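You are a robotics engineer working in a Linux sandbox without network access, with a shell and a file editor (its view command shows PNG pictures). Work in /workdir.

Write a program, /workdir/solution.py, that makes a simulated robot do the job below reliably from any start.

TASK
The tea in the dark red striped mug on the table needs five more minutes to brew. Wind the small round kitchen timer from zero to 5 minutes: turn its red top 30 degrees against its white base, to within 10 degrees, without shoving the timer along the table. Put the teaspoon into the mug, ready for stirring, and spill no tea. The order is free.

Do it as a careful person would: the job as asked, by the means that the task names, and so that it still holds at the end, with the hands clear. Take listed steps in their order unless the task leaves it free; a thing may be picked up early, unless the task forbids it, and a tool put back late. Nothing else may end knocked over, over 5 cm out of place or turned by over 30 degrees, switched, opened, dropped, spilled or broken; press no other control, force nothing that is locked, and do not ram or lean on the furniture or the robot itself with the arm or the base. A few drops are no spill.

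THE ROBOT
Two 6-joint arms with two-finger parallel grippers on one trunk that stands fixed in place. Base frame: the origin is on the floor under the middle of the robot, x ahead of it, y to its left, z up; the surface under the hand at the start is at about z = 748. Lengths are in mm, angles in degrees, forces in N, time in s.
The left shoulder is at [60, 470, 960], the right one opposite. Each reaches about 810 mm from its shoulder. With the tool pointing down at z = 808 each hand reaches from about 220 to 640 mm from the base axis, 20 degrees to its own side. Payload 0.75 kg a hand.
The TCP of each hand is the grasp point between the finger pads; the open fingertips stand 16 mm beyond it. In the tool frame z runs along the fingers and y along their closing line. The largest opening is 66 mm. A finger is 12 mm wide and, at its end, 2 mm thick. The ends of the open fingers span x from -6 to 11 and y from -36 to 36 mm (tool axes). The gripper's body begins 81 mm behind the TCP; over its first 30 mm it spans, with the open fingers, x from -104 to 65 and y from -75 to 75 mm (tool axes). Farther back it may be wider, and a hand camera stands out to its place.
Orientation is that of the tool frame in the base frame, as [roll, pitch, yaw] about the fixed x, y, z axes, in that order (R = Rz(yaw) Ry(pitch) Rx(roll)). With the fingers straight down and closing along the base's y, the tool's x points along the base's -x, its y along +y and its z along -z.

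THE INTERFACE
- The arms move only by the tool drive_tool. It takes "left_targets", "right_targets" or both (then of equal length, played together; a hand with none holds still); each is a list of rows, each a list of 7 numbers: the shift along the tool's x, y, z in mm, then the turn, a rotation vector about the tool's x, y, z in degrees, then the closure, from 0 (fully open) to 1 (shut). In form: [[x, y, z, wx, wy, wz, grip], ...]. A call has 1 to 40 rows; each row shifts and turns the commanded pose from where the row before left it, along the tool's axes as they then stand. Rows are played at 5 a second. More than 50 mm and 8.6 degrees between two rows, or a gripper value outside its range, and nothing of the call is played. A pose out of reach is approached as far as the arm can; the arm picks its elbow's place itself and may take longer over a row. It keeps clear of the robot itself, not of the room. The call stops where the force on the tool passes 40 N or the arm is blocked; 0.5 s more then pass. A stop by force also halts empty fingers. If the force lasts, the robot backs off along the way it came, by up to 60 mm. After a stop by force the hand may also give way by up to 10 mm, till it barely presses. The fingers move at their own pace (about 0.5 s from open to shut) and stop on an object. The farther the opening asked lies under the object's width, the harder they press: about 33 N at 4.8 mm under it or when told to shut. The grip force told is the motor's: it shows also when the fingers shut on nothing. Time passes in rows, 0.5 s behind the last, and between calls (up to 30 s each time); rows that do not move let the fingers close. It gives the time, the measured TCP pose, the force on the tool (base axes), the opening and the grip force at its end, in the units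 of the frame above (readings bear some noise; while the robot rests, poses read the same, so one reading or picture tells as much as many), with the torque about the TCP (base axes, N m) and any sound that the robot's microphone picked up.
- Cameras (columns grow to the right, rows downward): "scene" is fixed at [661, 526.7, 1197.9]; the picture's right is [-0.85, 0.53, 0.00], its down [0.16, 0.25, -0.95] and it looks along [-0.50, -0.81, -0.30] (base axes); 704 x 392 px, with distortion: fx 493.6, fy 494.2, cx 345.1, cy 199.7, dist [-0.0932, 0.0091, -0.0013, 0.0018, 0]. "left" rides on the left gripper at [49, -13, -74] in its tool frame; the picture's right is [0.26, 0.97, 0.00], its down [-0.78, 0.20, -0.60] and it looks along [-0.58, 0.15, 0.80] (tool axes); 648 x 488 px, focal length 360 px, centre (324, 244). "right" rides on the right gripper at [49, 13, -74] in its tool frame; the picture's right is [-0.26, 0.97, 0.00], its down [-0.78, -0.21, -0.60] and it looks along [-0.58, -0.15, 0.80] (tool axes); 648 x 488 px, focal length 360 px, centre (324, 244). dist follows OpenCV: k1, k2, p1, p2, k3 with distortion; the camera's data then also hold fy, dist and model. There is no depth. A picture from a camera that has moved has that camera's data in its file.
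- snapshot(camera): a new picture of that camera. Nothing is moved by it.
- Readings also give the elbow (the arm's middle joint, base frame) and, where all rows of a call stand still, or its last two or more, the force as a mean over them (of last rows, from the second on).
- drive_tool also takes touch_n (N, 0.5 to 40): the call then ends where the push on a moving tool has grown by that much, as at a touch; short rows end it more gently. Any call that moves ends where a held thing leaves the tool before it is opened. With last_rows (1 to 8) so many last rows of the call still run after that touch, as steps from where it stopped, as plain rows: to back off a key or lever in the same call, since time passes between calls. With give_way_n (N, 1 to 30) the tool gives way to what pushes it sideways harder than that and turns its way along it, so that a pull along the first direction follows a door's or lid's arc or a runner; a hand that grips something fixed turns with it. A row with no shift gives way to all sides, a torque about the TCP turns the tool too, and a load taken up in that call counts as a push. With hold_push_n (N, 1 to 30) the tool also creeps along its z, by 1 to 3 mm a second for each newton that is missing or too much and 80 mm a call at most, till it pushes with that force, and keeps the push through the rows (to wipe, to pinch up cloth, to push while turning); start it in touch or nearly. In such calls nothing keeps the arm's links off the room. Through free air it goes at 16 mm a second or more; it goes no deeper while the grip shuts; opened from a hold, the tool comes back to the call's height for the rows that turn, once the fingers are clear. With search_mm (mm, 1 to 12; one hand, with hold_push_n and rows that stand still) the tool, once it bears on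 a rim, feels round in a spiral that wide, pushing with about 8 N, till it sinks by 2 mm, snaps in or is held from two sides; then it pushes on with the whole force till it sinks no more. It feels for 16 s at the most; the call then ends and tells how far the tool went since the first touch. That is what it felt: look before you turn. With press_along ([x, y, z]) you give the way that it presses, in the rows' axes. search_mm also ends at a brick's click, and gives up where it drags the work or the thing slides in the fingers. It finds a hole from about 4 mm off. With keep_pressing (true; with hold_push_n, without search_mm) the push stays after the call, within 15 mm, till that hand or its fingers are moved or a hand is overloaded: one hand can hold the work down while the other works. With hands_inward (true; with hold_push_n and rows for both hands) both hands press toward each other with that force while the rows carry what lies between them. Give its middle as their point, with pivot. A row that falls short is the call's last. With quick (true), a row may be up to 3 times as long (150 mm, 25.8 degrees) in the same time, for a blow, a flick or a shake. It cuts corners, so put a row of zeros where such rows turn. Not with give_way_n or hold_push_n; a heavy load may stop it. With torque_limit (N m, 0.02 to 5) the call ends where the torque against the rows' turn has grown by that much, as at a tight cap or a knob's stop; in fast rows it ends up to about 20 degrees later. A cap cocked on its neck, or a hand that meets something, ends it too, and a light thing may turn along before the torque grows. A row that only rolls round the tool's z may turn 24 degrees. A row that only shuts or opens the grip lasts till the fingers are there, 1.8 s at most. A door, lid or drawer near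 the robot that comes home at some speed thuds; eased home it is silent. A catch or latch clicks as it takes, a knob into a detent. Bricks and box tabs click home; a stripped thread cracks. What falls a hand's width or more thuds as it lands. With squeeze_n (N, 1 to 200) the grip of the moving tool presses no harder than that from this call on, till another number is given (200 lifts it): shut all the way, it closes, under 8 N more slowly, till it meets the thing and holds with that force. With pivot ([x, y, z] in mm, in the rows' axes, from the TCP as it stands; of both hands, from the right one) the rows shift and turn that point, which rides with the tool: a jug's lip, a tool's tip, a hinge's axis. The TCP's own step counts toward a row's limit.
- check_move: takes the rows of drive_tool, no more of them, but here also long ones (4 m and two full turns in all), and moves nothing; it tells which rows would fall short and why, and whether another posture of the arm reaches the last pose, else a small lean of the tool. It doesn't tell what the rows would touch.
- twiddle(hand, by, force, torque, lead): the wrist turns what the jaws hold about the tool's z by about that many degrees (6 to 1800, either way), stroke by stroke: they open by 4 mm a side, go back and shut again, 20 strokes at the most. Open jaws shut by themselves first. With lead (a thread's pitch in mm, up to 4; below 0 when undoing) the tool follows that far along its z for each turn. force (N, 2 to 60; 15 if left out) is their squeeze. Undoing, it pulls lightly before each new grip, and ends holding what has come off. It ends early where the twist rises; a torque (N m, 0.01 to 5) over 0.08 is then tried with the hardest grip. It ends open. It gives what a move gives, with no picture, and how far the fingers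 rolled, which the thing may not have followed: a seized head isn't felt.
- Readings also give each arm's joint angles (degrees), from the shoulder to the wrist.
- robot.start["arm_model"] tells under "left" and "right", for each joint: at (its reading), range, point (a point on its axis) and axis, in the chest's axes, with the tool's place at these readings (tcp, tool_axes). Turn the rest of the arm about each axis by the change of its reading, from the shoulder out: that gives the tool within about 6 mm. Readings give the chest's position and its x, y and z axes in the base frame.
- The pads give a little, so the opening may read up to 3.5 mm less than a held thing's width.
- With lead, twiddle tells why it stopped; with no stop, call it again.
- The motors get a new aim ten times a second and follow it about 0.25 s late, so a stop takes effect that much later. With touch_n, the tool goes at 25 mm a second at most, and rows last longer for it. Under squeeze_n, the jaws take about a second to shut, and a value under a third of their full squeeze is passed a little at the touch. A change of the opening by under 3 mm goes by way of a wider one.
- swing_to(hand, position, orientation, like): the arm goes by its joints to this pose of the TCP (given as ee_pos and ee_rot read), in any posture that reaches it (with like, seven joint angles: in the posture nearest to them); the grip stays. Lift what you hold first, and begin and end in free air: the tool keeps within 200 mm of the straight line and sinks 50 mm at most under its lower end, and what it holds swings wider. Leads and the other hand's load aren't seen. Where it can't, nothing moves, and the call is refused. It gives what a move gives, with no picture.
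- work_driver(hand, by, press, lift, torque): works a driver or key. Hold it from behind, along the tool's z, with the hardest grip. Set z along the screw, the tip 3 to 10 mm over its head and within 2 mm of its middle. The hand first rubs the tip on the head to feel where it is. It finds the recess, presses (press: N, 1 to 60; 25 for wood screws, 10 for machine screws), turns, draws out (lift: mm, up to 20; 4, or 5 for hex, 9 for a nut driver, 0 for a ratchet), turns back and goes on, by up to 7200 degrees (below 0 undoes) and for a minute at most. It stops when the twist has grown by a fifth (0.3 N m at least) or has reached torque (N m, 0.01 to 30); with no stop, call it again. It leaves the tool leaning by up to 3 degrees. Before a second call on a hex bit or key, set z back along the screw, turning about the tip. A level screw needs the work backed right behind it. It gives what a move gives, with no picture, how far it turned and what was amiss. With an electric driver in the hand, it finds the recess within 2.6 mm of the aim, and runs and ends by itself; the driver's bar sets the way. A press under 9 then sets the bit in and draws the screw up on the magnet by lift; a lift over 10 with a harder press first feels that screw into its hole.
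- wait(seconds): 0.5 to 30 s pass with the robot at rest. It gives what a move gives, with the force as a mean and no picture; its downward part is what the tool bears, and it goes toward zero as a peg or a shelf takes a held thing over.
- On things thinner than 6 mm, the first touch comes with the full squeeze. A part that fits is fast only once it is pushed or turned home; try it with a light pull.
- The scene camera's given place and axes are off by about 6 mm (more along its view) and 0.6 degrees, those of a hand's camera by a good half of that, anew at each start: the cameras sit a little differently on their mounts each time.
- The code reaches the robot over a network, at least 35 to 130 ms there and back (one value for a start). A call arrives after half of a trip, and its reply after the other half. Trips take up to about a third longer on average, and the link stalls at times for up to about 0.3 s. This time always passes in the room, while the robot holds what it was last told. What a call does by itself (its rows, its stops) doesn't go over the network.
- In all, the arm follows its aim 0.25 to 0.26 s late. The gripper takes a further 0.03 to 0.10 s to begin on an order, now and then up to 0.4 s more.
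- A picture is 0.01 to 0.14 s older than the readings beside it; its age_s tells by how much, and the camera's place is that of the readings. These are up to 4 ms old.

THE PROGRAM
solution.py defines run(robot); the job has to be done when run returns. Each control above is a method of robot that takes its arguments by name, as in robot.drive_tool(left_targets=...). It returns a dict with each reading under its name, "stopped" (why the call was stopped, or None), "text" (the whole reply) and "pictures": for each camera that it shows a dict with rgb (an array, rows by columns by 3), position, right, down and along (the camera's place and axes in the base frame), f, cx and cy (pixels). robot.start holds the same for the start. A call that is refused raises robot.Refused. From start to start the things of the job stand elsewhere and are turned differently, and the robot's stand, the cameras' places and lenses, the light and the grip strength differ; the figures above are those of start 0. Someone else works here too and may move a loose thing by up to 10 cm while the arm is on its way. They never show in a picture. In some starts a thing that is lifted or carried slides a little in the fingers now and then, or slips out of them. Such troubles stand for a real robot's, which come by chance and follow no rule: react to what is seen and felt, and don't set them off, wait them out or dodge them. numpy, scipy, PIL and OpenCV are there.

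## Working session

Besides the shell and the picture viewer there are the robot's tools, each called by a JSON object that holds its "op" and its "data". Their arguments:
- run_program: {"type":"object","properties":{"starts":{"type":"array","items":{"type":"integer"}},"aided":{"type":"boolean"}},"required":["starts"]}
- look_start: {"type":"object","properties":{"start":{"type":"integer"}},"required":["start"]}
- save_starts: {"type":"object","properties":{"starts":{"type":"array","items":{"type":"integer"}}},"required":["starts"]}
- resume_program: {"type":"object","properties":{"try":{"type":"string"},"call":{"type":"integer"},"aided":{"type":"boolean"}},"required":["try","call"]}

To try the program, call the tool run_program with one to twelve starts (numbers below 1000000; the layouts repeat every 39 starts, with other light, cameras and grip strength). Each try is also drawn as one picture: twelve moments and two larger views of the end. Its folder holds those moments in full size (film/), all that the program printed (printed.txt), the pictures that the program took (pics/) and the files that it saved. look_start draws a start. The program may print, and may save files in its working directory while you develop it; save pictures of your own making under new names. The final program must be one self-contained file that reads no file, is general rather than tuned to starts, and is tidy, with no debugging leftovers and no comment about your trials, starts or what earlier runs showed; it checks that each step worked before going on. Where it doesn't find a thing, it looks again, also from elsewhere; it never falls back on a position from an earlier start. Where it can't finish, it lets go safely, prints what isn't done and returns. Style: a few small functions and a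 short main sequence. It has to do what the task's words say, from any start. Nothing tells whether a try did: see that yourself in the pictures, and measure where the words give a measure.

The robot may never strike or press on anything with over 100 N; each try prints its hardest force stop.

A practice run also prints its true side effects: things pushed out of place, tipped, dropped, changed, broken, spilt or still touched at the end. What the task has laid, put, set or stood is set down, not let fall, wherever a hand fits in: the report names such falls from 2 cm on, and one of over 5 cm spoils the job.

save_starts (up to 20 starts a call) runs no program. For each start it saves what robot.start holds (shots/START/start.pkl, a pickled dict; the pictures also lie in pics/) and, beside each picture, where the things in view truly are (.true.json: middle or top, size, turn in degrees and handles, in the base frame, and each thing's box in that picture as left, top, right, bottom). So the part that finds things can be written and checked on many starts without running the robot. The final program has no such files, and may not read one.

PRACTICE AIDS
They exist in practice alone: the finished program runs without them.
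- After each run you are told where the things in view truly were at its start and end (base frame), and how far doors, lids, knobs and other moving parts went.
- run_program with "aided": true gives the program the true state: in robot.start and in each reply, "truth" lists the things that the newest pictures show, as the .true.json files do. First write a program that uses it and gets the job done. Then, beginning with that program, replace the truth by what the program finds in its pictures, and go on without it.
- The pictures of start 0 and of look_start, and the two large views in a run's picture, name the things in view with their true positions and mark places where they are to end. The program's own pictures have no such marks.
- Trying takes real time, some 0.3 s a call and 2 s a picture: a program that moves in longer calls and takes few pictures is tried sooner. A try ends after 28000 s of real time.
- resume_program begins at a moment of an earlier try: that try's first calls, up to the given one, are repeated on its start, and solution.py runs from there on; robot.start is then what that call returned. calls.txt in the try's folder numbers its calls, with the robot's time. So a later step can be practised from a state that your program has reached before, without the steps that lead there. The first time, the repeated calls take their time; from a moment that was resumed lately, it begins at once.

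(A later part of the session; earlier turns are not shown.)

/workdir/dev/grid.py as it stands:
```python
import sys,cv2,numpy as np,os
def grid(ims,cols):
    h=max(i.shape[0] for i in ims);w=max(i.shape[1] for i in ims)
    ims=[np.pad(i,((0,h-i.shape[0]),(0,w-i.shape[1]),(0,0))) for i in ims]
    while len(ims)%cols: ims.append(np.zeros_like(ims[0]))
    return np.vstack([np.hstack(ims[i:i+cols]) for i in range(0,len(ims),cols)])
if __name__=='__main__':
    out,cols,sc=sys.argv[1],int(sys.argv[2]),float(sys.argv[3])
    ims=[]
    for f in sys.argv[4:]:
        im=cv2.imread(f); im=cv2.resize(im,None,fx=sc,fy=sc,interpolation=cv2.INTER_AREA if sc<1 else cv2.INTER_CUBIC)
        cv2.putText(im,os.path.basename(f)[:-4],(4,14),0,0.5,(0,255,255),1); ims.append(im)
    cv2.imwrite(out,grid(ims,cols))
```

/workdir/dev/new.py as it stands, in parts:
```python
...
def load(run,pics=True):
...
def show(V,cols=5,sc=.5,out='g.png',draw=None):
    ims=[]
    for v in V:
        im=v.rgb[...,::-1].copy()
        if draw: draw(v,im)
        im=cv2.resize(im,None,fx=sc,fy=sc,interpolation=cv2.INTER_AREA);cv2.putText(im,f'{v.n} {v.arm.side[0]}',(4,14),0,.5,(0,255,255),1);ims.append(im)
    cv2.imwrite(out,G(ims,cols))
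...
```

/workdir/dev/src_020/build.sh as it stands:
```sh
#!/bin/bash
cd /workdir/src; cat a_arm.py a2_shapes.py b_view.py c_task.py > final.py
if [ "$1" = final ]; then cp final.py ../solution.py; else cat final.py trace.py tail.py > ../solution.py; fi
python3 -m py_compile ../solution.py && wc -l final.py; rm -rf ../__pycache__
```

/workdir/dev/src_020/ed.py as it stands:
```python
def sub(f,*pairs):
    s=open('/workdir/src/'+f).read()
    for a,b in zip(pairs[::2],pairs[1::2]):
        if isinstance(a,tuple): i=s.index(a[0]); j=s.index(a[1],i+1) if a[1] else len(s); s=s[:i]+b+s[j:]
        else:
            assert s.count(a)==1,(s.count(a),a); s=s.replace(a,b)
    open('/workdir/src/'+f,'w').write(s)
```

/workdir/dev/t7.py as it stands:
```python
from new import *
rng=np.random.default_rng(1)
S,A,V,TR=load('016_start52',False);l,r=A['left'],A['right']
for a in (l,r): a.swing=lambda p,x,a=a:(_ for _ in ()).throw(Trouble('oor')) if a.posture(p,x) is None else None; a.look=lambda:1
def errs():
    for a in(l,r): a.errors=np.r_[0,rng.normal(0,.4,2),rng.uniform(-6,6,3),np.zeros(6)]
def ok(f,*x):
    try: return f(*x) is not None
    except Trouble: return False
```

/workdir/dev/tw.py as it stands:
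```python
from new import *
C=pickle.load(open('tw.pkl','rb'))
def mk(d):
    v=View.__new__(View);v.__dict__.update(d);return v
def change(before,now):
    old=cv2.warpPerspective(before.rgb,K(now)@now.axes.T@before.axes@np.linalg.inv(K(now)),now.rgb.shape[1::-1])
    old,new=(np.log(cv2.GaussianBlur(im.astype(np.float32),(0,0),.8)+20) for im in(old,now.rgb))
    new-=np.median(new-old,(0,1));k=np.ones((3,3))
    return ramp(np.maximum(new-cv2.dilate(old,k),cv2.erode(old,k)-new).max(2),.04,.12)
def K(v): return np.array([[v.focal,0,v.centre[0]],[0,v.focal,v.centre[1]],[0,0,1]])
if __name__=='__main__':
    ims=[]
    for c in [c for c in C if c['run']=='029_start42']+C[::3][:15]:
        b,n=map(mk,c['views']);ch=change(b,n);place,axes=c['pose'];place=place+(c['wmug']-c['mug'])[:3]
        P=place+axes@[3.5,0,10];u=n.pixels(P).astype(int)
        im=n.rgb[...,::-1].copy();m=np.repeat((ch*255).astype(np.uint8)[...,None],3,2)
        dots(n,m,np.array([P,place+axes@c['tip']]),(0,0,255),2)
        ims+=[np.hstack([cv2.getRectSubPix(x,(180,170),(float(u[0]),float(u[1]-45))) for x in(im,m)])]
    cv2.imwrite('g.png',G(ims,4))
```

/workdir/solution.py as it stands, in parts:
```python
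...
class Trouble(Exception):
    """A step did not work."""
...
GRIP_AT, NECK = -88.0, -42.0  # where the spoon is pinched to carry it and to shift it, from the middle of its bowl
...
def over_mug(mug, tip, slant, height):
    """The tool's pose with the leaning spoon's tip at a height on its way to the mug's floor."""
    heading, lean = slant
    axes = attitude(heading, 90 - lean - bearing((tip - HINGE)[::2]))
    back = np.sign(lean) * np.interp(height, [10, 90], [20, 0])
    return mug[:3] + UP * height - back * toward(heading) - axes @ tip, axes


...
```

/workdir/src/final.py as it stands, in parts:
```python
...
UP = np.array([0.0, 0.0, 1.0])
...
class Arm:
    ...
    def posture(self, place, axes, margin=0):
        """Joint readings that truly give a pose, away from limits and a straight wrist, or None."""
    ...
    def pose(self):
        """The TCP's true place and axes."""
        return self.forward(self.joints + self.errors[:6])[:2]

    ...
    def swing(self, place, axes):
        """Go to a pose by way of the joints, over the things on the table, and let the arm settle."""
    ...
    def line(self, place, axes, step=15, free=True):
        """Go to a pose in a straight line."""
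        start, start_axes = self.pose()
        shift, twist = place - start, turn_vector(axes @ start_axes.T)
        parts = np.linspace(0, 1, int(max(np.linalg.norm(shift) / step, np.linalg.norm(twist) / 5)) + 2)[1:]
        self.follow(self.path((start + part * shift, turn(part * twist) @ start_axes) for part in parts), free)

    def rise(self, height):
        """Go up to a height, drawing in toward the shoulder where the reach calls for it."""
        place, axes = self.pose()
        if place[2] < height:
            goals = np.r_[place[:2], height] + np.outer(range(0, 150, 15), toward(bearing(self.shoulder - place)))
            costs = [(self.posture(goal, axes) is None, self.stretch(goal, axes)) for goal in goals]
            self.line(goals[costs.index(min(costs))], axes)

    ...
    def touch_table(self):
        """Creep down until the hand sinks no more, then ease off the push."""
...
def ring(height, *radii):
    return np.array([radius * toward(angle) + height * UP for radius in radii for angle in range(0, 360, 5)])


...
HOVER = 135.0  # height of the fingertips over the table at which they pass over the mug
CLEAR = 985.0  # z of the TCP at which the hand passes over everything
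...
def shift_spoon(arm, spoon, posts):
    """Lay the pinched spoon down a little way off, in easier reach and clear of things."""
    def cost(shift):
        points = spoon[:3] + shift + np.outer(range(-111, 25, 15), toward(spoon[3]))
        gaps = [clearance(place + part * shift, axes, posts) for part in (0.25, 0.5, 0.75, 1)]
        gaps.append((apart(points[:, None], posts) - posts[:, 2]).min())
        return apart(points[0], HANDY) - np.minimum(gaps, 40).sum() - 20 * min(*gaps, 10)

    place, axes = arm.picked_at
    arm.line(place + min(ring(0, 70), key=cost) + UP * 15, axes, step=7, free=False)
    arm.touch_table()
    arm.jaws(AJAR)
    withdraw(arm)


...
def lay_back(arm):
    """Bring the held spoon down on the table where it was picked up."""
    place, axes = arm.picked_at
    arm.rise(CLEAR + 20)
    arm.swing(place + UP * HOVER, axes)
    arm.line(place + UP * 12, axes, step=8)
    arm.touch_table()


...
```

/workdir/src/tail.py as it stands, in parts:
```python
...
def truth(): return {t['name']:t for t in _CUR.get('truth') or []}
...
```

```bash
cd /workdir; ls; ls dev; ls -d */031* 031* runs/031* 2>/dev/null
```

```text
dev
pics
runs
shots
solution.py
src
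start0
a1.py
arm0.py
arm1.py
final_013.py
final_013b.py
final_016.py
final_019.py
final_020.py
final_021.py
final_029.py
g.png
g2.png
grid.py
kin.py
m0.png
m1.png
m2.png
m3.png
m4.png
mont.py
new.py
off.py
old.py
plot.py
scale.pkl
sfm.py
sfm2.py
sm.py
src_020
t1.py
t10.py
t2.py
t3.py
t4.py
t5.py
t6.py
t7.py
t8.py
t9.py
tab.py
tb.py
tf.npy
tf.py
tf2.py
th.py
tips.py
tm.py
tn.py
tn2.py
tn3.py
tp.py
tq.py
tq2.py
ts.py
ts2.py
tv.py
tv2.py
tv3.py
tw.pkl
tw.py
tw0.py
tw2.py
vis.py
runs/031_start101
runs/031_start101
runs/031_start103
runs/031_start103
runs/031_start120
runs/031_start120
runs/031_start96
runs/031_start96
runs/031_start98
runs/031_start98
runs/031_start99
runs/031_start99
```

```bash
cd /workdir; cat dev/new.py; for s in 120 101; do echo == $s; grep -v "follow_spoon\|score\|pick_out\|outline_timer" runs/031_start$s/log.txt | cut -c1-220 | head -70; done
```

```text
import sys,pickle,time,types,os,glob
_f=os.environ.get('SRC','final.py').split()
exec(''.join(open('/workdir/src/'+f).read() for f in _f))
from grid import grid as G
np.set_printoptions(precision=1,suppress=True,linewidth=220)
def load(run,pics=True):
    S,LOG,E,TR=pickle.load(open(f'/workdir/runs/{run}/log.pkl','rb'))
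    r=types.SimpleNamespace(start=S);A={h:Arm(r,h) for h in ('left','right')}
    for h in E:A[h].errors=E[h]
    V=[]
    for n,v in enumerate(LOG):
        if pics is False or (callable(pics) and not pics(n,v)): continue
        a=A[v['side']];a.width=v['width'];w=View(a,dict(v,rgb=cv2.imdecode(v['png'],1)),v['joints']);w.tag=v['tag'];w.n=n;w.truth=v['truth'];w.clock=v['clock'];V.append(w)
    return S,A,V,TR
def show(V,cols=5,sc=.5,out='g.png',draw=None):
    ims=[]
    for v in V:
        im=v.rgb[...,::-1].copy()
        if draw: draw(v,im)
        im=cv2.resize(im,None,fx=sc,fy=sc,interpolation=cv2.INTER_AREA);cv2.putText(im,f'{v.n} {v.arm.side[0]}',(4,14),0,.5,(0,255,255),1);ims.append(im)
    cv2.imwrite(out,G(ims,cols))
def dots(v,im,X,c=(0,255,0),r=1):
    for u in v.pixels(X).reshape(-1,2): cv2.circle(im,tuple(map(int,u.round())),r,c,-1)
== 120
  withdraw l r -> None #6 v-1 t13.5
 keep_trying <function _trace.<locals>.g at (l,r) -> True #6 v-1 t13.5
  tour l [8] -> [8] #23 v7 t44.9
  tour r [8] -> [8] #41 v15 t81.2
 keep_trying <function survey at 0x7f549503 (l,r) {} -> True #42 v15 t87.0
   find r [7] {} -> (v16,[ 523.6 -267.1  750.     0.7]) #45 v16 t105.8
   side_view l [ 523.6 -267.1  750.     0.7] -> v17 #48 v17 t113.4
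   find r [7] {} -> (v18,[ 523.9 -267.6  750.    -0.7]) #51 v18 t121.8
  sight_mug l r {} -> ([ 523.6 -267.1  750.     0.7],v17,v18) #51 v18 t121.8
      spot 18 mug 0.68 [ 523.9 -267.6  750.    -0.7]
  mug_pose v18 -> [ 523.9 -267.6  750.    80. ] #51 v18 t121.8
   find r [7] {} -> (v19,[ 364.8 -142.9  750.   353.1]) #53 v19 t125.8
   plan_pinch r [ 364.8 -142.9  750.   353.1] A -> (-88.00,0,-4,0) #53 v19 t125.8
   pinch_spoon RAISED Trouble('the teaspoon is no longer under the hand')
  pick_up_spoon RAISED Trouble('the teaspoon is no longer under the hand')
  withdraw l r -> None #67 v21 t154.6
   find r [7] {} -> (v22,[ 523.8 -267.3  750.    -0.2]) #70 v22 t159.7
   side_view l [ 523.8 -267.3  750.    -0.2] -> v23 #73 v23 t167.2
   find r [7] {} -> (v24,[ 523.5 -267.1  750.     1.7]) #76 v24 t175.5
  sight_mug l r {} -> ([ 523.8 -267.3  750.    -0.2],v23,v24) #76 v24 t175.5
      spot 24 mug 0.69 [ 523.5 -267.1  750.     1.7]
  mug_pose v24 -> [ 523.5 -267.1  750.    80. ] #76 v24 t175.5
   find r [7] {} -> (v26,[ 367.9 -219.4  750.   338.3]) #80 v26 t182.2
   plan_pinch r [ 367.9 -219.4  750.   338.3] A -> (-88.00,0,-4,0) #80 v26 t182.2
   pinch_spoon r [ 367.9 -219.4  750.   338.3] (-88.00,0,-4,0) -> [ 368.5 -217.7  746.8  339.2] #103 v31 t213.4
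  pick_up_spoon r {} A -> [115.   -0.   17.8] #104 v31 t215.8
loose 3 27 9.2
loose 2 101 9.3
      spot 24 mug 0.67 [ 524.4 -267.   746.8   -0.1]
  mug_pose v24 -> [ 524.4 -267.   746.8   80. ] #110 v31 t227.1
      spot 23 mug 0.29 [ 521.6 -287.2  750.     3.5]
  plan_lean r [ 524.4 -267.   746.8   80. ] [115.   -0.   17.8] A -> (60,27.00) #110 v31 t227.1
  side_view l [ 523.8 -267.3  750.    -0.2] -> v32 #115 v32 t242.1
      stay 0.30 [ 521.4 -287.8  750.     3.5] d=0.6
  swivelled_tip v23 v32 [ 544.1 -251.9  970.6] A [115.   -0.   17.8] -> None #115 v32 t242.1
  stand_spoon r [ 524.4 -267.   746.8   80. ] [115.   -0.   17.8] (60,27.00) -> None #120 v32 t251.3
  withdraw l r -> None #127 v32 t269.9
  find r [7] {} -> (v33,[ 524.5 -267.4  746.8    2.6]) #130 v33 t275.1
      spot 33 mug 0.67 [ 524.5 -267.4  746.8    2.6]
  mug_pose v33 -> [ 524.5 -267.4  746.8   80. ] #130 v33 t275.1
  withdraw l r -> None #137 v33 t286.8
  find r [7] {} -> (v34,[ 524.2 -267.2  746.8    2.4]) #140 v34 t291.9
      spot 34 mug 0.68 [ 524.2 -267.2  746.8    2.4]
  mug_pose v34 -> [ 524.2 -267.2  746.8   80. ] #140 v34 t291.9
   find r [7] {} -> (v35,[ 524.2 -267.1  746.8    5.9]) #142 v35 t294.4
   side_view l [ 524.2 -267.1  746.8    5.9] -> v36 #145 v36 t301.9
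   find r [7] {} -> (v37,[ 524.4 -267.2  746.8    1.5]) #148 v37 t310.2
  sight_mug l r {} -> ([ 524.2 -267.1  746.8    5.9],v36,v37) #148 v37 t310.2
      spot 37 mug 0.67 [ 524.4 -267.2  746.8    1.5]
  mug_pose v37 -> [ 524.4 -267.2  746.8   80. ] #148 v37 t310.2
    tour r [6] 0 -> [6] #160 v43 t330.0
   find r [7] {} -> (v44,[ 633.6 -162.8  746.8   43.1]) #162 v44 t334.9
   plan_pinch r [ 633.6 -162.8  746.8   43.1] A -> (-42.00,0,-6,6) #162 v44 t334.9
   pinch_spoon r [ 633.6 -162.8  746.8   43.1] (-42.00,0,-6,6) -> [ 633.1 -162.3  746.3   42.9] #183 v49 t364.1
    withdraw r -> None #193 v49 t385.2
   shift_spoon r [ 633.1 -162.3  746.3   42.9] A -> None #193 v49 t385.2
   find r [7] {} -> (v51,[ 583.1 -108.3  746.3   43.2]) #198 v51 t393.2
   plan_pinch r [ 583.1 -108.3  746.3   43.2] A -> (-42.00,0,-12,0) #198 v51 t393.2
   pinch_spoon r [ 583.1 -108.3  746.3   43.2] (-42.00,0,-12,0) -> [ 584.5 -110.   745.9   40.2] #219 v56 t422.8
   !! 220 drive_tool None {'right hand out of reach, approached as far as the arm can': 'row 11 (row 11: joint 6 at its end (1 is at the shoulder); short by 8.0 mm and 1.0 degrees)'}
   shift_spoon RAISED Trouble('right hand out of reach, approached as far as the arm can')
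  pick_up_spoon RAISED Trouble('right hand out of reach, approached as far as the arm can')
   !! 226 drive_tool stopped in row 10 (right hand): the held thing left the tool; the commanded pose is now the measured one {}
   lay_back RAISED Trouble('stopped in row 10 (right hand): the held thing left the tool; the commanded pose is now the measured one')
  withdraw RAISED Trouble('stopped in row 10 (right hand): the held thing left the tool; the commanded pose is now the measured one')
  withdraw l r -> None #235 v56 t451.1
   find r [7] {} -> (v57,[ 524.7 -267.2  745.9    2.7]) #238 v57 t456.2
   side_view l [ 524.7 -267.2  745.9    2.7] -> v58 #241 v58 t463.6
   find r [7] {} -> (v59,[ 524.6 -267.2  745.9    1.2]) #244 v59 t471.9
  sight_mug l r {} -> ([ 524.7 -267.2  745.9    2.7],v58,v59) #244 v59 t471.9
== 101
  withdraw l r -> None #6 v-1 t8.5
 keep_trying <function _trace.<locals>.g at (l,r) -> True #6 v-1 t8.5
  tour l [8] -> [8] #23 v7 t38.7
  tour r [8] -> [8] #41 v15 t73.8
 keep_trying <function survey at 0x7fb44f88 (l,r) {} -> True #42 v15 t78.6
   find r [7] {} -> (v16,[ 378.3 -336.4  750.     0.6]) #45 v16 t94.5
   side_view l [ 378.3 -336.4  750.     0.6] -> v17 #48 v17 t102.4
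   find r [7] {} -> (v18,[ 377.9 -336.2  750.     0.5]) #51 v18 t111.1
  sight_mug l r {} -> ([ 378.3 -336.4  750.     0.6],v17,v18) #51 v18 t111.1
      spot 18 mug 0.84 [ 377.9 -336.2  750.     0.5]
  mug_pose v18 -> [ 377.9 -336.2  750.   336. ] #51 v18 t111.1
   find r [7] {} -> (v19,[ 288.7 -291.6  750.   285.6]) #53 v19 t114.4
   plan_pinch r [ 288.7 -291.6  750.   285.6] A -> (-88.00,0,-4,0) #53 v19 t114.4
   pinch_spoon r [ 288.7 -291.6  750.   285.6] (-88.00,0,-4,0) -> [ 289.5 -291.4  749.2  285.1] #75 v24 t140.4
  pick_up_spoon r {} A -> [116.6  -0.   17.9] #76 v24 t143.1
loose 3 94 9.0
      spot 18 mug 0.84 [ 378.1 -336.3  749.2    1.4]
  mug_pose v18 -> [ 378.1 -336.3  749.2  336. ] #80 v24 t149.7
      spot 17 mug 0.39 [ 370.1 -328.9  750.    -0.8]
  plan_lean r [ 378.1 -336.3  749.2  336. ] [116.6  -0.   17.9] A -> (60,27.00) #80 v24 t149.7
  side_view l [ 378.3 -336.4  750.     0.6] -> v25 #85 v25 t164.9
      stay 0.37 [ 370.1 -328.3  750.    -0.8] d=0.6
  swivelled_tip v17 v25 [ 393.3 -290.5  975.1] A [116.6  -0.   17.9] -> None #85 v25 t164.9
  stand_spoon r [ 378.1 -336.3  749.2  336. ] [116.6  -0.   17.9] (60,27.00) -> None #90 v25 t174.4
  withdraw l r -> None #97 v25 t193.2
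  find r [7] {} -> (v26,[ 378.3 -336.4  749.2   -3.3]) #100 v26 t197.2
      spot 26 mug 0.84 [ 378.3 -336.4  749.2   -3.3]
  mug_pose v26 -> [ 378.3 -336.4  749.2  336. ] #100 v26 t197.2
  withdraw l r -> None #106 v26 t206.4
  find r [7] {} -> (v27,[ 377.9 -336.3  749.2   -3.1]) #109 v27 t210.4
      spot 27 mug 0.85 [ 377.9 -336.3  749.2   -3.1]
  mug_pose v27 -> [ 377.9 -336.3  749.2  336. ] #109 v27 t210.4
   find r [7] {} -> (v28,[ 378.1 -336.5  749.2    0.5]) #111 v28 t212.7
   side_view l [ 378.1 -336.5  749.2    0.5] -> v29 #114 v29 t220.6
   find r [7] {} -> (v30,[ 378.2 -336.4  749.2   -3. ]) #117 v30 t229.3
  sight_mug l r {} -> ([ 378.1 -336.5  749.2    0.5],v29,v30) #117 v30 t229.3
      spot 30 mug 0.84 [ 378.2 -336.4  749.2   -3. ]
  mug_pose v30 -> [ 378.2 -336.4  749.2  336. ] #117 v30 t229.3
    tour r [6] 0 -> [6] #129 v36 t247.6
   find r [7] {} -> (v37,[ 458.8 -208.8  749.2   49.2]) #131 v37 t252.5
   plan_pinch r [ 458.8 -208.8  749.2   49.2] A -> (-88.00,0,8,0) #131 v37 t252.5
   pinch_spoon r [ 458.8 -208.8  749.2   49.2] (-88.00,0,8,0) -> [ 458.6 -208.7  749.1   47.6] #153 v42 t282.2
  pick_up_spoon r {} A -> [112.7  -0.   -4.5] #154 v42 t284.8
      spot 30 mug 0.84 [ 378.2 -336.4  749.1    0.4]
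  mug_pose v30 -> [ 378.2 -336.4  749.1  336. ] #154 v42 t284.8
      spot 29 mug 0.39 [ 370.3 -328.9  750.    -1.5]
  plan_lean r [ 378.2 -336.4  749.1  336. ] [112.7  -0.   -4.5] A -> (60,27.00) #154 v42 t284.8
  side_view l [ 378.1 -336.5  749.2    0.5] -> v43 #160 v43 t305.0
      stay 0.35 [ 370.2 -328.5  750.    -1.5] d=0.4
  swivelled_tip v29 v43 [ 390.4 -293.8  970.7] A [112.7  -0.   -4.5] -> None #160 v43 t305.0
  stand_spoon r [ 378.2 -336.4  749.1  336. ] [112.7  -0.   -4.5] (60,27.00) -> None #165 v43 t314.5
  withdraw l r -> None #172 v43 t334.1
  find r [7] {} -> (v44,[ 377.7 -335.8  749.1   -1.6]) #175 v44 t338.1
      spot 44 mug 0.78 [ 377.7 -335.8  749.1   -1.6]
  mug_pose v44 -> [ 377.7 -335.8  749.1  336. ] #175 v44 t338.1
 keep_trying <function put_spoon_in_mug at  (l,r) {} -> True #175 v44 t338.1
  withdraw l r -> None #181 v44 t347.4
 keep_trying <function _trace.<locals>.g at (l,r) -> True #181 v44 t347.4
  find r [7] {} -> (v45,[ 438.  -123.8  749.1   -0.8]) #184 v45 t353.1
  plan_grip r [ 438.  -123.8  749.1   -0.8] -> (42.46,0) #184 v45 t353.1
  read_scale r [ 438.  -123.8  749.1   -0.8] 42.46 0 -> ([ 434.8 -125.9  750.7    0. ],15.78,None) #187 v46 t357.8
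  grip_top r [ 434.8 -125.9  750.7    0. ] 58.46 0 -> [ 436.7 -125.5  750.8    0. ] #198 v49 t368.6
  turn_top r [ 436.7 -125.5  750.8    0. ] 32.00 -> None #201 v49 t375.6
  read_scale r [ 436.7 -125.5  750.8    0. ] 42.46 0 -> ([ 436.6 -126.8  751.5    0. ],-15.10,None) #203 v50 t377.6
 keep_trying <function wind_timer at 0x7fb4 (l,r) {} {} -> True #203 v50 t377.6
  withdraw l r -> None #211 v50 t391.1
 keep_trying <function _trace.<locals>.g at (l,r) -> True #211 v50 t391.1
```

```bash
cd /workdir; cat dev/tw2.py dev/t10.py dev/tq.py
```

```text
from tw import *
np.set_printoptions(precision=2)
def swivel(before,now,place,axes,K2,SH,HI):
    angles,steps=np.arange(-20,112,2),np.arange(14,104,3.)
    ways=turn(np.outer(-angles,axes[:,1]))@axes[:,0]
    across=np.cross(ways,place-now.place);across/=np.linalg.norm(across,axis=1,keepdims=True)
    lines=place+axes@[3.5,0,12]+ways[:,None]*steps[:,None]
    half=np.interp(steps,[60,80],[7,15])[:,None]
    sc=[]
    for shift in range(-SH,SH+1):
        pts=[lines+(shift+side*half)*across[:,None] for side in(0,-1,1)]
        on,*beside=(np.log((now.sample(now.rgb,p)+20.)/(before.sample(before.rgb,p)+20.)) for p in pts)
        contrast=abs(on-beside).max(3).min(0)-K2*abs(beside[0]-beside[1]).max(2)
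        sc.append(ramp(contrast,0.02,HI).mean(1))
    return angles,np.max(sc,0)
for par in((.3,6,.12),(.5,6,.12),(.5,4,.12),(.5,4,.2),(.8,4,.15),(.5,2,.15)):
  R=[]
  for c in C:
    b,n=map(mk,c['views']);place,axes=c['pose'];place=place+(c['wmug']-c['mug'])[:3]
    a,s=swivel(b,n,place,axes,*par);ray=(place-n.place)/np.linalg.norm(place-n.place)
    if abs(ray@axes[:,1])<.5: continue
    nom=np.degrees(np.arctan2(c['tip'][2]-12,c['tip'][0]))
    est=np.median(a[s>.9*s.max()]);f=lambda x:np.interp(x,a,s)/s.max()
    R.append([est-c['true'],s.max(),f(nom),f(c['true']-18),f(c['true']-27),c['true']-nom])
  R=np.array(R);S=np.sort(R,0)
  print(par,'err',S[[0,1,2,len(S)//2,-3,-2,-1],0].round(),'best',S[0,1].round(2),'nom',S[:4,2],'18',S[[len(S)//2,-4,-1],3],'27',S[-2:,4])
print(S[:,5].round())
from t7 import *
r.errors=np.zeros(12)
for m in([400,-330],[520,-270],[540,-170],[649,-190],[485,-25],[580,-20],[550,10]):
    m=np.r_[m,750,80];o=[]
    for a in(4,25,38,50,70,90,105):
        tip=HINGE+112*np.array([np.cos(np.radians(a)),0,np.sin(np.radians(a))])
        try: s=plan_lean(r,m,tip,obstacles(m,None));o.append('%d,%d'%s+' g%d'%clearance(*over_mug(m,tip,s,11),obstacles(m,None)[:1]))
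        except Trouble:o.append('NO')
    print(m[:2],o)
from new import *
np.set_printoptions(precision=2,formatter={'float':lambda x:f'{x:6.1f}'})
S,A,V,TR=load(sys.argv[1],False);a=A[sys.argv[2]];lo,hi=int(sys.argv[3]),int(sys.argv[4]);q0=a.joints
for n,k,tag,r in TR:
    if k=='snapshot':continue
    a.read(r);p,R=a.pose();F=np.array(r[a.side+'_wrist_force'])
    t={t['name']:t for t in r.get('truth',[])}.get('teaspoon')
    if lo<=n<=hi: print(n,k[:5],r['clock'],p+R@PINCH,'dq',(a.joints-q0).clip(-9,9)[[1,2,4]],'F',turn([0,0,-bearing(p-a.shoulder)])@F,a.width,t and (t['centre'],t['yaw'],t['tilt']))
    q0=a.joints
```

```bash
cd /workdir/dev; cat > tw3.py <<'E'
from new import *
VV=[]
for run in('031_start120','031_start101','031_start98','031_start96','031_start99','029_start42'):
    S,A,V,TR=load(run,lambda n,v:v['side']=='left' and 'side_view' in v['tag'] and 'sight_mug' not in v['tag'])
    VV.append(V[0]);print(run,V[0].n,V[0].truth.get('teaspoon'))
show(VV,3,.8)
E
python3 tw3.py
```

```text
031_start120 32 {'name': 'teaspoon', 'centre': [587.0, -183.0, 984.0], 'size': [135.0, 26.0, 8.0], 'yaw': 58.0, 'tilt': 163, 'foot_top_z': [960.0, 1008.0]}
031_start101 25 {'name': 'teaspoon', 'centre': [434.0, -233.0, 975.0], 'size': [135.0, 26.0, 8.0], 'yaw': 61.0, 'tilt': 177, 'foot_top_z': [967.0, 983.0]}
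031_start98 41 {'name': 'teaspoon', 'centre': [721.0, -106.0, 984.0], 'size': [135.0, 26.0, 8.0], 'yaw': 50.0, 'tilt': 167, 'foot_top_z': [965.0, 1003.0]}
031_start96 25 {'name': 'teaspoon', 'centre': [570.0, 108.0, 964.0], 'size': [135.0, 26.0, 8.0], 'yaw': 80.0, 'tilt': 179, 'foot_top_z': [958.0, 969.0]}
031_start99 25 {'name': 'teaspoon', 'centre': [560.0, -116.0, 916.0], 'size': [135.0, 26.0, 8.0], 'yaw': 71.0, 'tilt': 102, 'foot_top_z': [849.0, 983.0]}
029_start42 25 {'name': 'teaspoon', 'centre': [580.0, -191.0, 919.0], 'size': [135.0, 26.0, 8.0], 'yaw': 60.0, 'tilt': 135, 'foot_top_z': [869.0, 970.0]}
```

View /workdir/dev/g.png

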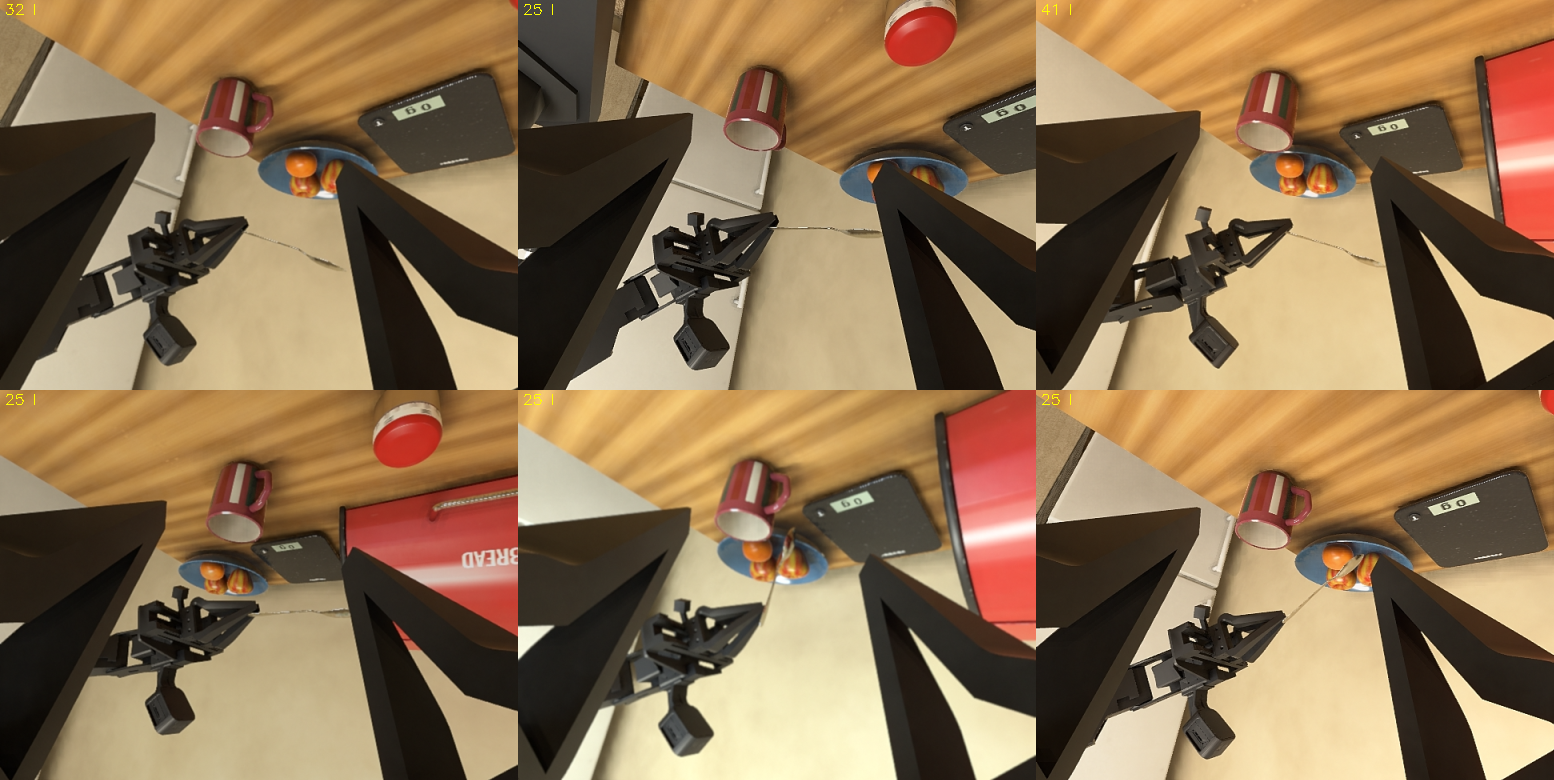

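```bash
cd /workdir/dev; cat t7.py | head -20; python3 t10.py; grep -v "follow_spoon\|score\|pick_out\|outline_timer" ../runs/031_start96/log.txt | cut -c1-200 | sed -n 14,40p; python3 - <<'E'
import json,glob
L=[]
for f in sorted(glob.glob('/workdir/shots/*/pics/*scene*.true.json')):
    d=json.load(open(f)); d=d if isinstance(d,list) else d.get('things',d)
    for t in d:
        if 'mug' in t['name']: L.append((int(f.split('/')[3]),t.get('centre') or t.get('middle')))
print(sorted(L))
E
```

```text
from new import *
rng=np.random.default_rng(1)
S,A,V,TR=load('016_start52',False);l,r=A['left'],A['right']
for a in (l,r): a.swing=lambda p,x,a=a:(_ for _ in ()).throw(Trouble('oor')) if a.posture(p,x) is None else None; a.look=lambda:1
def errs():
    for a in(l,r): a.errors=np.r_[0,rng.normal(0,.4,2),rng.uniform(-6,6,3),np.zeros(6)]
def ok(f,*x):
    try: return f(*x) is not None
    except Trouble: return False
[ 400 -330] ['60,27 g8', '70,-20 g8', '70,-27 g9', '50,-27 g8', '60,-27 g8', '70,-27 g8', '50,-27 g9']
[ 520 -270] ['60,27 g8', '50,-20 g8', '50,-27 g9', '50,-27 g8', '70,-27 g8', '60,-27 g8', '50,-27 g9']
[ 540 -170] ['70,27 g8', '50,-20 g8', '50,-27 g9', '60,-27 g8', '70,-27 g8', '60,-27 g8', '50,-27 g9']
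[ 649 -190] ['60,27 g8', '50,-20 g8', '50,-27 g9', '60,-27 g8', '60,-27 g8', '50,-27 g8', 'NO']
[485 -25] ['0,27 g8', '60,-20 g8', '70,-27 g9', '80,-27 g8', '80,-27 g8', '60,-27 g8', '50,-27 g9']
[580 -20] ['10,27 g8', '60,-20 g8', '70,-27 g9', '70,-27 g8', '70,-27 g8', '50,-27 g8', 'NO']
[550  10] ['80,20 g14', '70,-20 g8', '70,-27 g9', '80,-27 g8', '80,-27 g8', '50,-27 g8', 'NO']
   pinch_spoon r [ 444.1 -101.6  750.   184.1] (-88.00,0,8,8) -> [ 444.1 -100.9  749.4  184.3] #74 v24 t140.0
  pick_up_spoon r {} A -> [113.4   0.   -3. ] #75 v24 t142.6
loose 3 105 9.2
loose 2 105 9.2
loose 1.4 105 9.2
loose 1 105 9.2
      spot 18 mug 0.47 [553.3  -7.1 749.4   1.4]
  mug_pose v18 -> [553.3  -7.1 749.4 112. ] #85 v24 t156.2
      spot 17 mug 0.35 [558.1  -3.9 750.    0.4]
  plan_lean r [553.3  -7.1 749.4 112. ] [113.4   0.   -3. ] A -> (80,27.00) #85 v24 t156.2
  side_view l [552.6  -7.6 750.   -0. ] -> v25 #90 v25 t168.2
      stay 0.36 [557.9  -3.6 750.    0.4] d=0.3
  swivelled_tip v17 v25 [565.2  36.3 969.1] A [113.4   0.   -3. ] -> [-30.7   0.  116.3] #90 v25 t168.2
      spot 18 mug 0.47 [553.3  -7.1 749.4   1.4]
  mug_pose v18 -> [553.3  -7.1 749.4 112. ] #92 v25 t173.6
      spot 17 mug 0.35 [558.1  -3.9 750.    0.4]
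  plan_lean RAISED Trouble('the mug is out of reach')
   !! 100 drive_tool stopped in row 17 (right hand): the force on the tool passed its limit at 40 N (the readings are from after the stop); the commanded pose is now the measured one {}
   lay_back RAISED Trouble('stopped in row 17 (right hand): the force on the tool passed its limit at 40 N (the readings are from after the stop); the commanded pose is now the measured one')
  withdraw RAISED Trouble('stopped in row 17 (right hand): the force on the tool passed its limit at 40 N (the readings are from after the stop); the commanded pose is now the measured one')
   lay_back r -> None #111 v25 t210.6
  withdraw l r -> None #115 v25 t220.5
  find r [7] {} -> (v27,[ 549.4 -139.1  749.4   -1.3]) #120 v27 t229.3
      spot 27 mug 0.45 [ 549.4 -139.1  749.4   -1.3]
  mug_pose v27 -> [ 549.4 -139.1  749.4  108. ] #120 v27 t229.3
   find r [7] {} -> (v28,[ 549.3 -138.8  749.4    2.6]) #122 v28 t231.6
   side_view l [ 549.3 -138.8  749.4    2.6] -> v29 #125 v29 t237.7
[(0, [428.0, -288.0, 796.0]), (1, [490.0, -355.0, 796.0]), (2, [493.0, -196.0, 796.0]), (3, [534.0, -261.0, 796.0]), (4, [587.0, -173.0, 796.0]), (5, [519.0, -191.0, 796.0]), (6, [551.0, -313.0, 796.0]), (7, [545.0, -197.0, 796.0]), (8, [499.0, -327.0, 796.0]), (9, [507.0, -347.0, 796.0]), (10, [540.0, -27.0, 796.0]), (11, [504.0, -157.0, 796.0]), (12, [538.0, -363.0, 796.0]), (13, [433.0, -323.0, 796.0]), (14, [539.0, -130.0, 796.0]), (15, [529.0, -86.0, 796.0]), (16, [490.0, -290.0, 796.0]), (17, [523.0, -5.0, 796.0]), (18, [545.0, 16.0, 796.0]), (19, [581.0, -212.0, 796.0])]
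```

```bash
cd /workdir/src; python3 - <<'E'
from ed import sub
sub('c_task.py',
'''    """Bring the held spoon down on the table where it was picked up."""
    place, axes = arm.picked_at
    arm.rise(CLEAR + 20)
    arm.swing(place + UP * HOVER, axes)
    arm.line(place + UP * 12, axes, step=8)
    arm.touch_table()
''',
'''    """Bring the held spoon down on the table; if it has been carried off, to where it was picked up."""
    place, axes = arm.picked_at
    if arm.pose()[0][2] > place[2] + 30:
        arm.rise(CLEAR + 20)
        if arm.posture(np.r_[place[:2], CLEAR], axes, margin=3) is not None:
            arm.swing(np.r_[place[:2], CLEAR], axes)
        arm.swing(place + UP * HOVER, axes)
        arm.line(place + UP * 12, axes, step=8)
    arm.touch_table()
''',
'''    arm.line(place + min(ring(0, 70), key=cost) + UP * 15, axes, step=7, free=False)
''',
'''    shifts = [shift for shift in ring(0, 70) if arm.posture(place + shift, axes, margin=5) is not None]
    arm.line(place + min(shifts, key=cost, default=0) + UP * 15, axes, step=7, free=False)
''')
E
./build.sh; awk 'length>120' final.py; cat faults.py
```

```text
910 final.py

_F={}
_FAULTS={(487,-168):dict(pinch=(NECK,0,24,0)),(486,-92):dict(pinch=(NECK,0,36,0)),(433,-174):dict(pinch=(GRIP_AT,0,-4,-8)),(497,-180):dict(pinch=(GRIP_AT,12,8,8)),
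 (263,-186):dict(pinch=(GRIP_AT,-12,-16,-8)),(388,-147):dict(pinch=(GRIP_AT,0,8,8)),(390,-104):dict(pinch=(NECK,0,30,12)),(386,-249):dict(pinch=(GRIP_AT,0,-16,0))}
_run2=run
def run(robot):
    c=[t['centre'][:2] for t in robot.start['truth'] if t['name']=='teaspoon'][0]
    for k,v in _FAULTS.items():
        if np.linalg.norm(np.subtract(k,c))<3: _F.update(v)
    print('forced',_F); _run2(robot)
_pp,_sm,_pl,_ss,_tt=plan_pinch,sight_mug,plan_lean,stand_spoon,turn_top
def plan_pinch(*a): return _F.pop('pinch',None) or _pp(*a)
def sight_mug(*a):
    v,f=_sm(*a)
    return v,lambda: f() and not _F.pop('moved',0)
def plan_lean(*a):
    global LEAN
    LEAN=_F.get('lean',27.); return _pl(*a)
def stand_spoon(arm,mug,tip,slant):
    if _F.pop('stand',0):
        for h in(90,30): arm.line(*over_mug(mug,tip,slant,h),step=8,free=False)
        raise Trouble('forced')
    return _ss(arm,mug,tip,slant)
def turn_top(arm,timer,angle):
    if _F.pop('turn',0):
        def boom(*a,**k): del arm.jaws; raise Trouble('forced')
        arm.jaws=boom; angle=14
    return _tt(arm,timer,angle)
```

```bash
cd /workdir/src; cat > faults3.py <<'E'

_F={}
_FAULTS={(487,-168):dict(pinch=(NECK,0,12,0)),(486,-92):dict(stand=1),(433,-174):dict(stand=1),(390,-104):dict(pinch=(NECK,0,0,0),shift=1)}
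_run2=run
def run(robot):
    c=[t['centre'][:2] for t in robot.start['truth'] if t['name']=='teaspoon'][0]
    for k,v in _FAULTS.items():
        if np.linalg.norm(np.subtract(k,c))<3: _F.update(v)
    print('forced',_F); _run2(robot)
_pp,_ss,_sh=plan_pinch,stand_spoon,shift_spoon
def plan_pinch(*a): return _F.pop('pinch',None) or _pp(*a)
def shift_spoon(*a):
    if _F.pop('shift',0): raise Trouble('forced')
    return _sh(*a)
def stand_spoon(arm,mug,tip,slant):
    if _F.pop('stand',0):
        for h in(90,30): arm.line(*over_mug(mug,tip,slant,h),step=8,free=False)
        raise Trouble('forced')
    return _ss(arm,mug,tip,slant)
E
cat faults3.py >> ../solution.py; python3 - <<'E'
import json,glob
L=[]
for f in sorted(glob.glob('/workdir/shots/*/pics/*scene*.true.json')):
    d=json.load(open(f)); d=d if isinstance(d,list) else d.get('things',d)
    for t in d:
        if 'spoon' in t['name']: L.append((int(f.split('/')[3]),t.get('centre')[:2]))
print(sorted(L))
E
```

```text
[(0, [487.0, -168.0]), (1, [497.0, -180.0]), (2, [352.0, -337.0]), (3, [329.0, -145.0]), (4, [433.0, -174.0]), (5, [388.0, -147.0]), (6, [558.0, -82.0]), (7, [337.0, -102.0]), (8, [327.0, -288.0]), (9, [263.0, -186.0]), (10, [374.0, -131.0]), (11, [286.0, -218.0]), (12, [557.0, -163.0]), (13, [326.0, -171.0]), (14, [386.0, -249.0]), (15, [394.0, -174.0]), (16, [390.0, -104.0]), (17, [378.0, -229.0]), (18, [486.0, -92.0]), (19, [359.0, -304.0])]
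```

{"op": "run_program", "data": {"starts": [117,135,121,133], "aided": true}}

```text
start 117: the program ran to its end; ended at 307 s after 169 calls; force stops 0; side effects: none; picture: runs/032_start117/film.png
truly, at the start (base frame, mm): dial middle [319.0, 13.0, 796.0], turned to 0.0 degrees (shut 0.0, open 355.0); teaspoon middle [487.0, -168.0, 752.0], turned -154.0 degrees; red mug middle [428.0, -288.0, 796.0], turned -15.0 degrees; kitchen timer middle [319.0, 13.0, 765.0], turned 115.0 degrees; lid middle [350.0, 263.0, 941.0], turned -90.0 degrees; orange juice bottle middle [350.0, 263.0, 847.0], turned -90.0 degrees
truly, at the end (base frame, mm): dial middle [319.0, 13.0, 796.0], turned to 29.4 degrees (shut 0.0, open 355.0); teaspoon middle [422.0, -268.0, 814.0], turned -121.0 degrees; red mug middle [428.0, -288.0, 796.0], turned -15.0 degrees; lid middle [350.0, 263.0, 941.0], turned -90.0 degrees; orange juice bottle middle [350.0, 263.0, 847.0], turned -90.0 degrees
truly, parts that move: dial turns from 0 (shut) to 355 (open) degrees: 0 at the start, 0 to 31.7 on the way, 29.4 at the end; bread bin lid turns from 0 (shut) to 78 (open) degrees: -0 at the start, -0 to -0 on the way, -0 at the end; kitchen scale tare button slides from 0 (shut) to 2 (open) mm: -0 at the start, -0 to -0 on the way, -0 at the end
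forced {'pinch': (-42.0, 0, 12, 0)}

start 135: the program ran to its end; ended at 365 s after 201 calls; force stops 0; side effects: none; picture: runs/032_start135/film.png
truly, at the start (base frame, mm): dial middle [528.0, 223.0, 796.0], turned to 0.0 degrees (shut 0.0, open 355.0); teaspoon middle [486.0, -92.0, 752.0], turned -175.0 degrees; red mug middle [545.0, 15.0, 796.0], turned 112.0 degrees; lid middle [328.0, 480.0, 941.0], turned -90.0 degrees; kitchen timer middle [528.0, 223.0, 765.0], turned 173.0 degrees; orange juice bottle middle [328.0, 480.0, 847.0], turned -90.0 degrees
truly, at the end (base frame, mm): dial middle [528.0, 224.0, 796.0], turned to 30.6 degrees (shut 0.0, open 355.0); red mug middle [545.0, 15.0, 796.0], turned 112.0 degrees; lid middle [328.0, 480.0, 941.0], turned -90.0 degrees; orange juice bottle middle [328.0, 480.0, 847.0], turned -90.0 degrees
truly, parts that move: dial turns from 0 (shut) to 355 (open) degrees: 0 at the start, 0 to 32.6 on the way, 30.6 at the end; bread bin lid turns from 0 (shut) to 78 (open) degrees: -0 at the start, -0 to -0 on the way, -0 at the end; kitchen scale tare button slides from 0 (shut) to 2 (open) mm: -0 at the start, -0 to -0 on the way, -0 at the end
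forced {'stand': 1}
put_spoon_in_mug: forced

start 121: the program ran to its end; ended at 440 s after 245 calls; force stops 0; side effects: none; picture: runs/032_start121/film.png
truly, at the start (base frame, mm): dial middle [420.0, 114.0, 796.0], turned to 0.0 degrees (shut 0.0, open 355.0); teaspoon middle [433.0, -174.0, 752.0], turned -100.0 degrees; red mug middle [587.0, -173.0, 796.0], turned -74.0 degrees; kitchen timer middle [420.0, 114.0, 765.0], turned -31.0 degrees; satsuma middle [772.0, -240.0, 783.0], turned -8.0 degrees; lid middle [318.0, 480.0, 941.0], turned -90.0 degrees
truly, at the end (base frame, mm): dial middle [420.0, 114.0, 796.0], turned to 30.1 degrees (shut 0.0, open 355.0); teaspoon middle [594.0, -141.0, 815.0], turned -128.0 degrees; red mug middle [587.0, -173.0, 796.0], turned -74.0 degrees; lid middle [318.0, 480.0, 941.0], turned -90.0 degrees
truly, parts that move: dial turns from 0 (shut) to 355 (open) degrees: 0 at the start, 0 to 32.1 on the way, 30.1 at the end; bread bin lid turns from 0 (shut) to 78 (open) degrees: -0 at the start, -0 to -0 on the way, -0 at the end; kitchen scale tare button slides from 0 (shut) to 2 (open) mm: -0 at the start, -0 to -0 on the way, -0 at the end
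forced {'stand': 1}
put_spoon_in_mug: forced
put_spoon_in_mug: stopped in row 9 (right hand): the held thing left the tool; the commanded pose is now the measured one

start 133: the program ran to its end; ended at 372 s after 203 calls; force stops 0; side effects: none; picture: runs/032_start133/film.png
truly, at the start (base frame, mm): dial middle [444.0, 26.0, 796.0], turned to 0.0 degrees (shut 0.0, open 355.0); teaspoon middle [390.0, -104.0, 752.0], turned -137.0 degrees; red mug middle [490.0, -290.0, 796.0], turned 133.0 degrees; lid middle [300.0, 340.0, 941.0], turned -90.0 degrees; kitchen timer middle [444.0, 26.0, 765.0], turned -113.0 degrees; orange juice bottle middle [300.0, 340.0, 847.0], turned -90.0 degrees; bread bin lid middle [635.0, 200.0, 864.0], turned to -0.0 degrees (shut 0.0, open 78.0)
truly, at the end (base frame, mm): dial middle [443.0, 26.0, 796.0], turned to 30.3 degrees (shut 0.0, open 355.0); teaspoon middle [511.0, -287.0, 813.0], turned -121.0 degrees; red mug middle [490.0, -290.0, 796.0], turned 133.0 degrees; lid middle [300.0, 340.0, 941.0], turned -90.0 degrees; orange juice bottle middle [300.0, 340.0, 847.0], turned -90.0 degrees
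truly, parts that move: dial turns from 0 (shut) to 355 (open) degrees: 0 at the start, 0 to 32.5 on the way, 30.3 at the end; bread bin lid turns from 0 (shut) to 78 (open) degrees: -0 at the start, -0 to -0 on the way, -0 at the end; kitchen scale tare button slides from 0 (shut) to 2 (open) mm: -0 at the start, -0 to -0 on the way, -0 at the end
forced {'pinch': (-42.0, 0, 0, 0), 'shift': 1}
put_spoon_in_mug: forced
put_spoon_in_mug: the teaspoon is no longer under the hand
```

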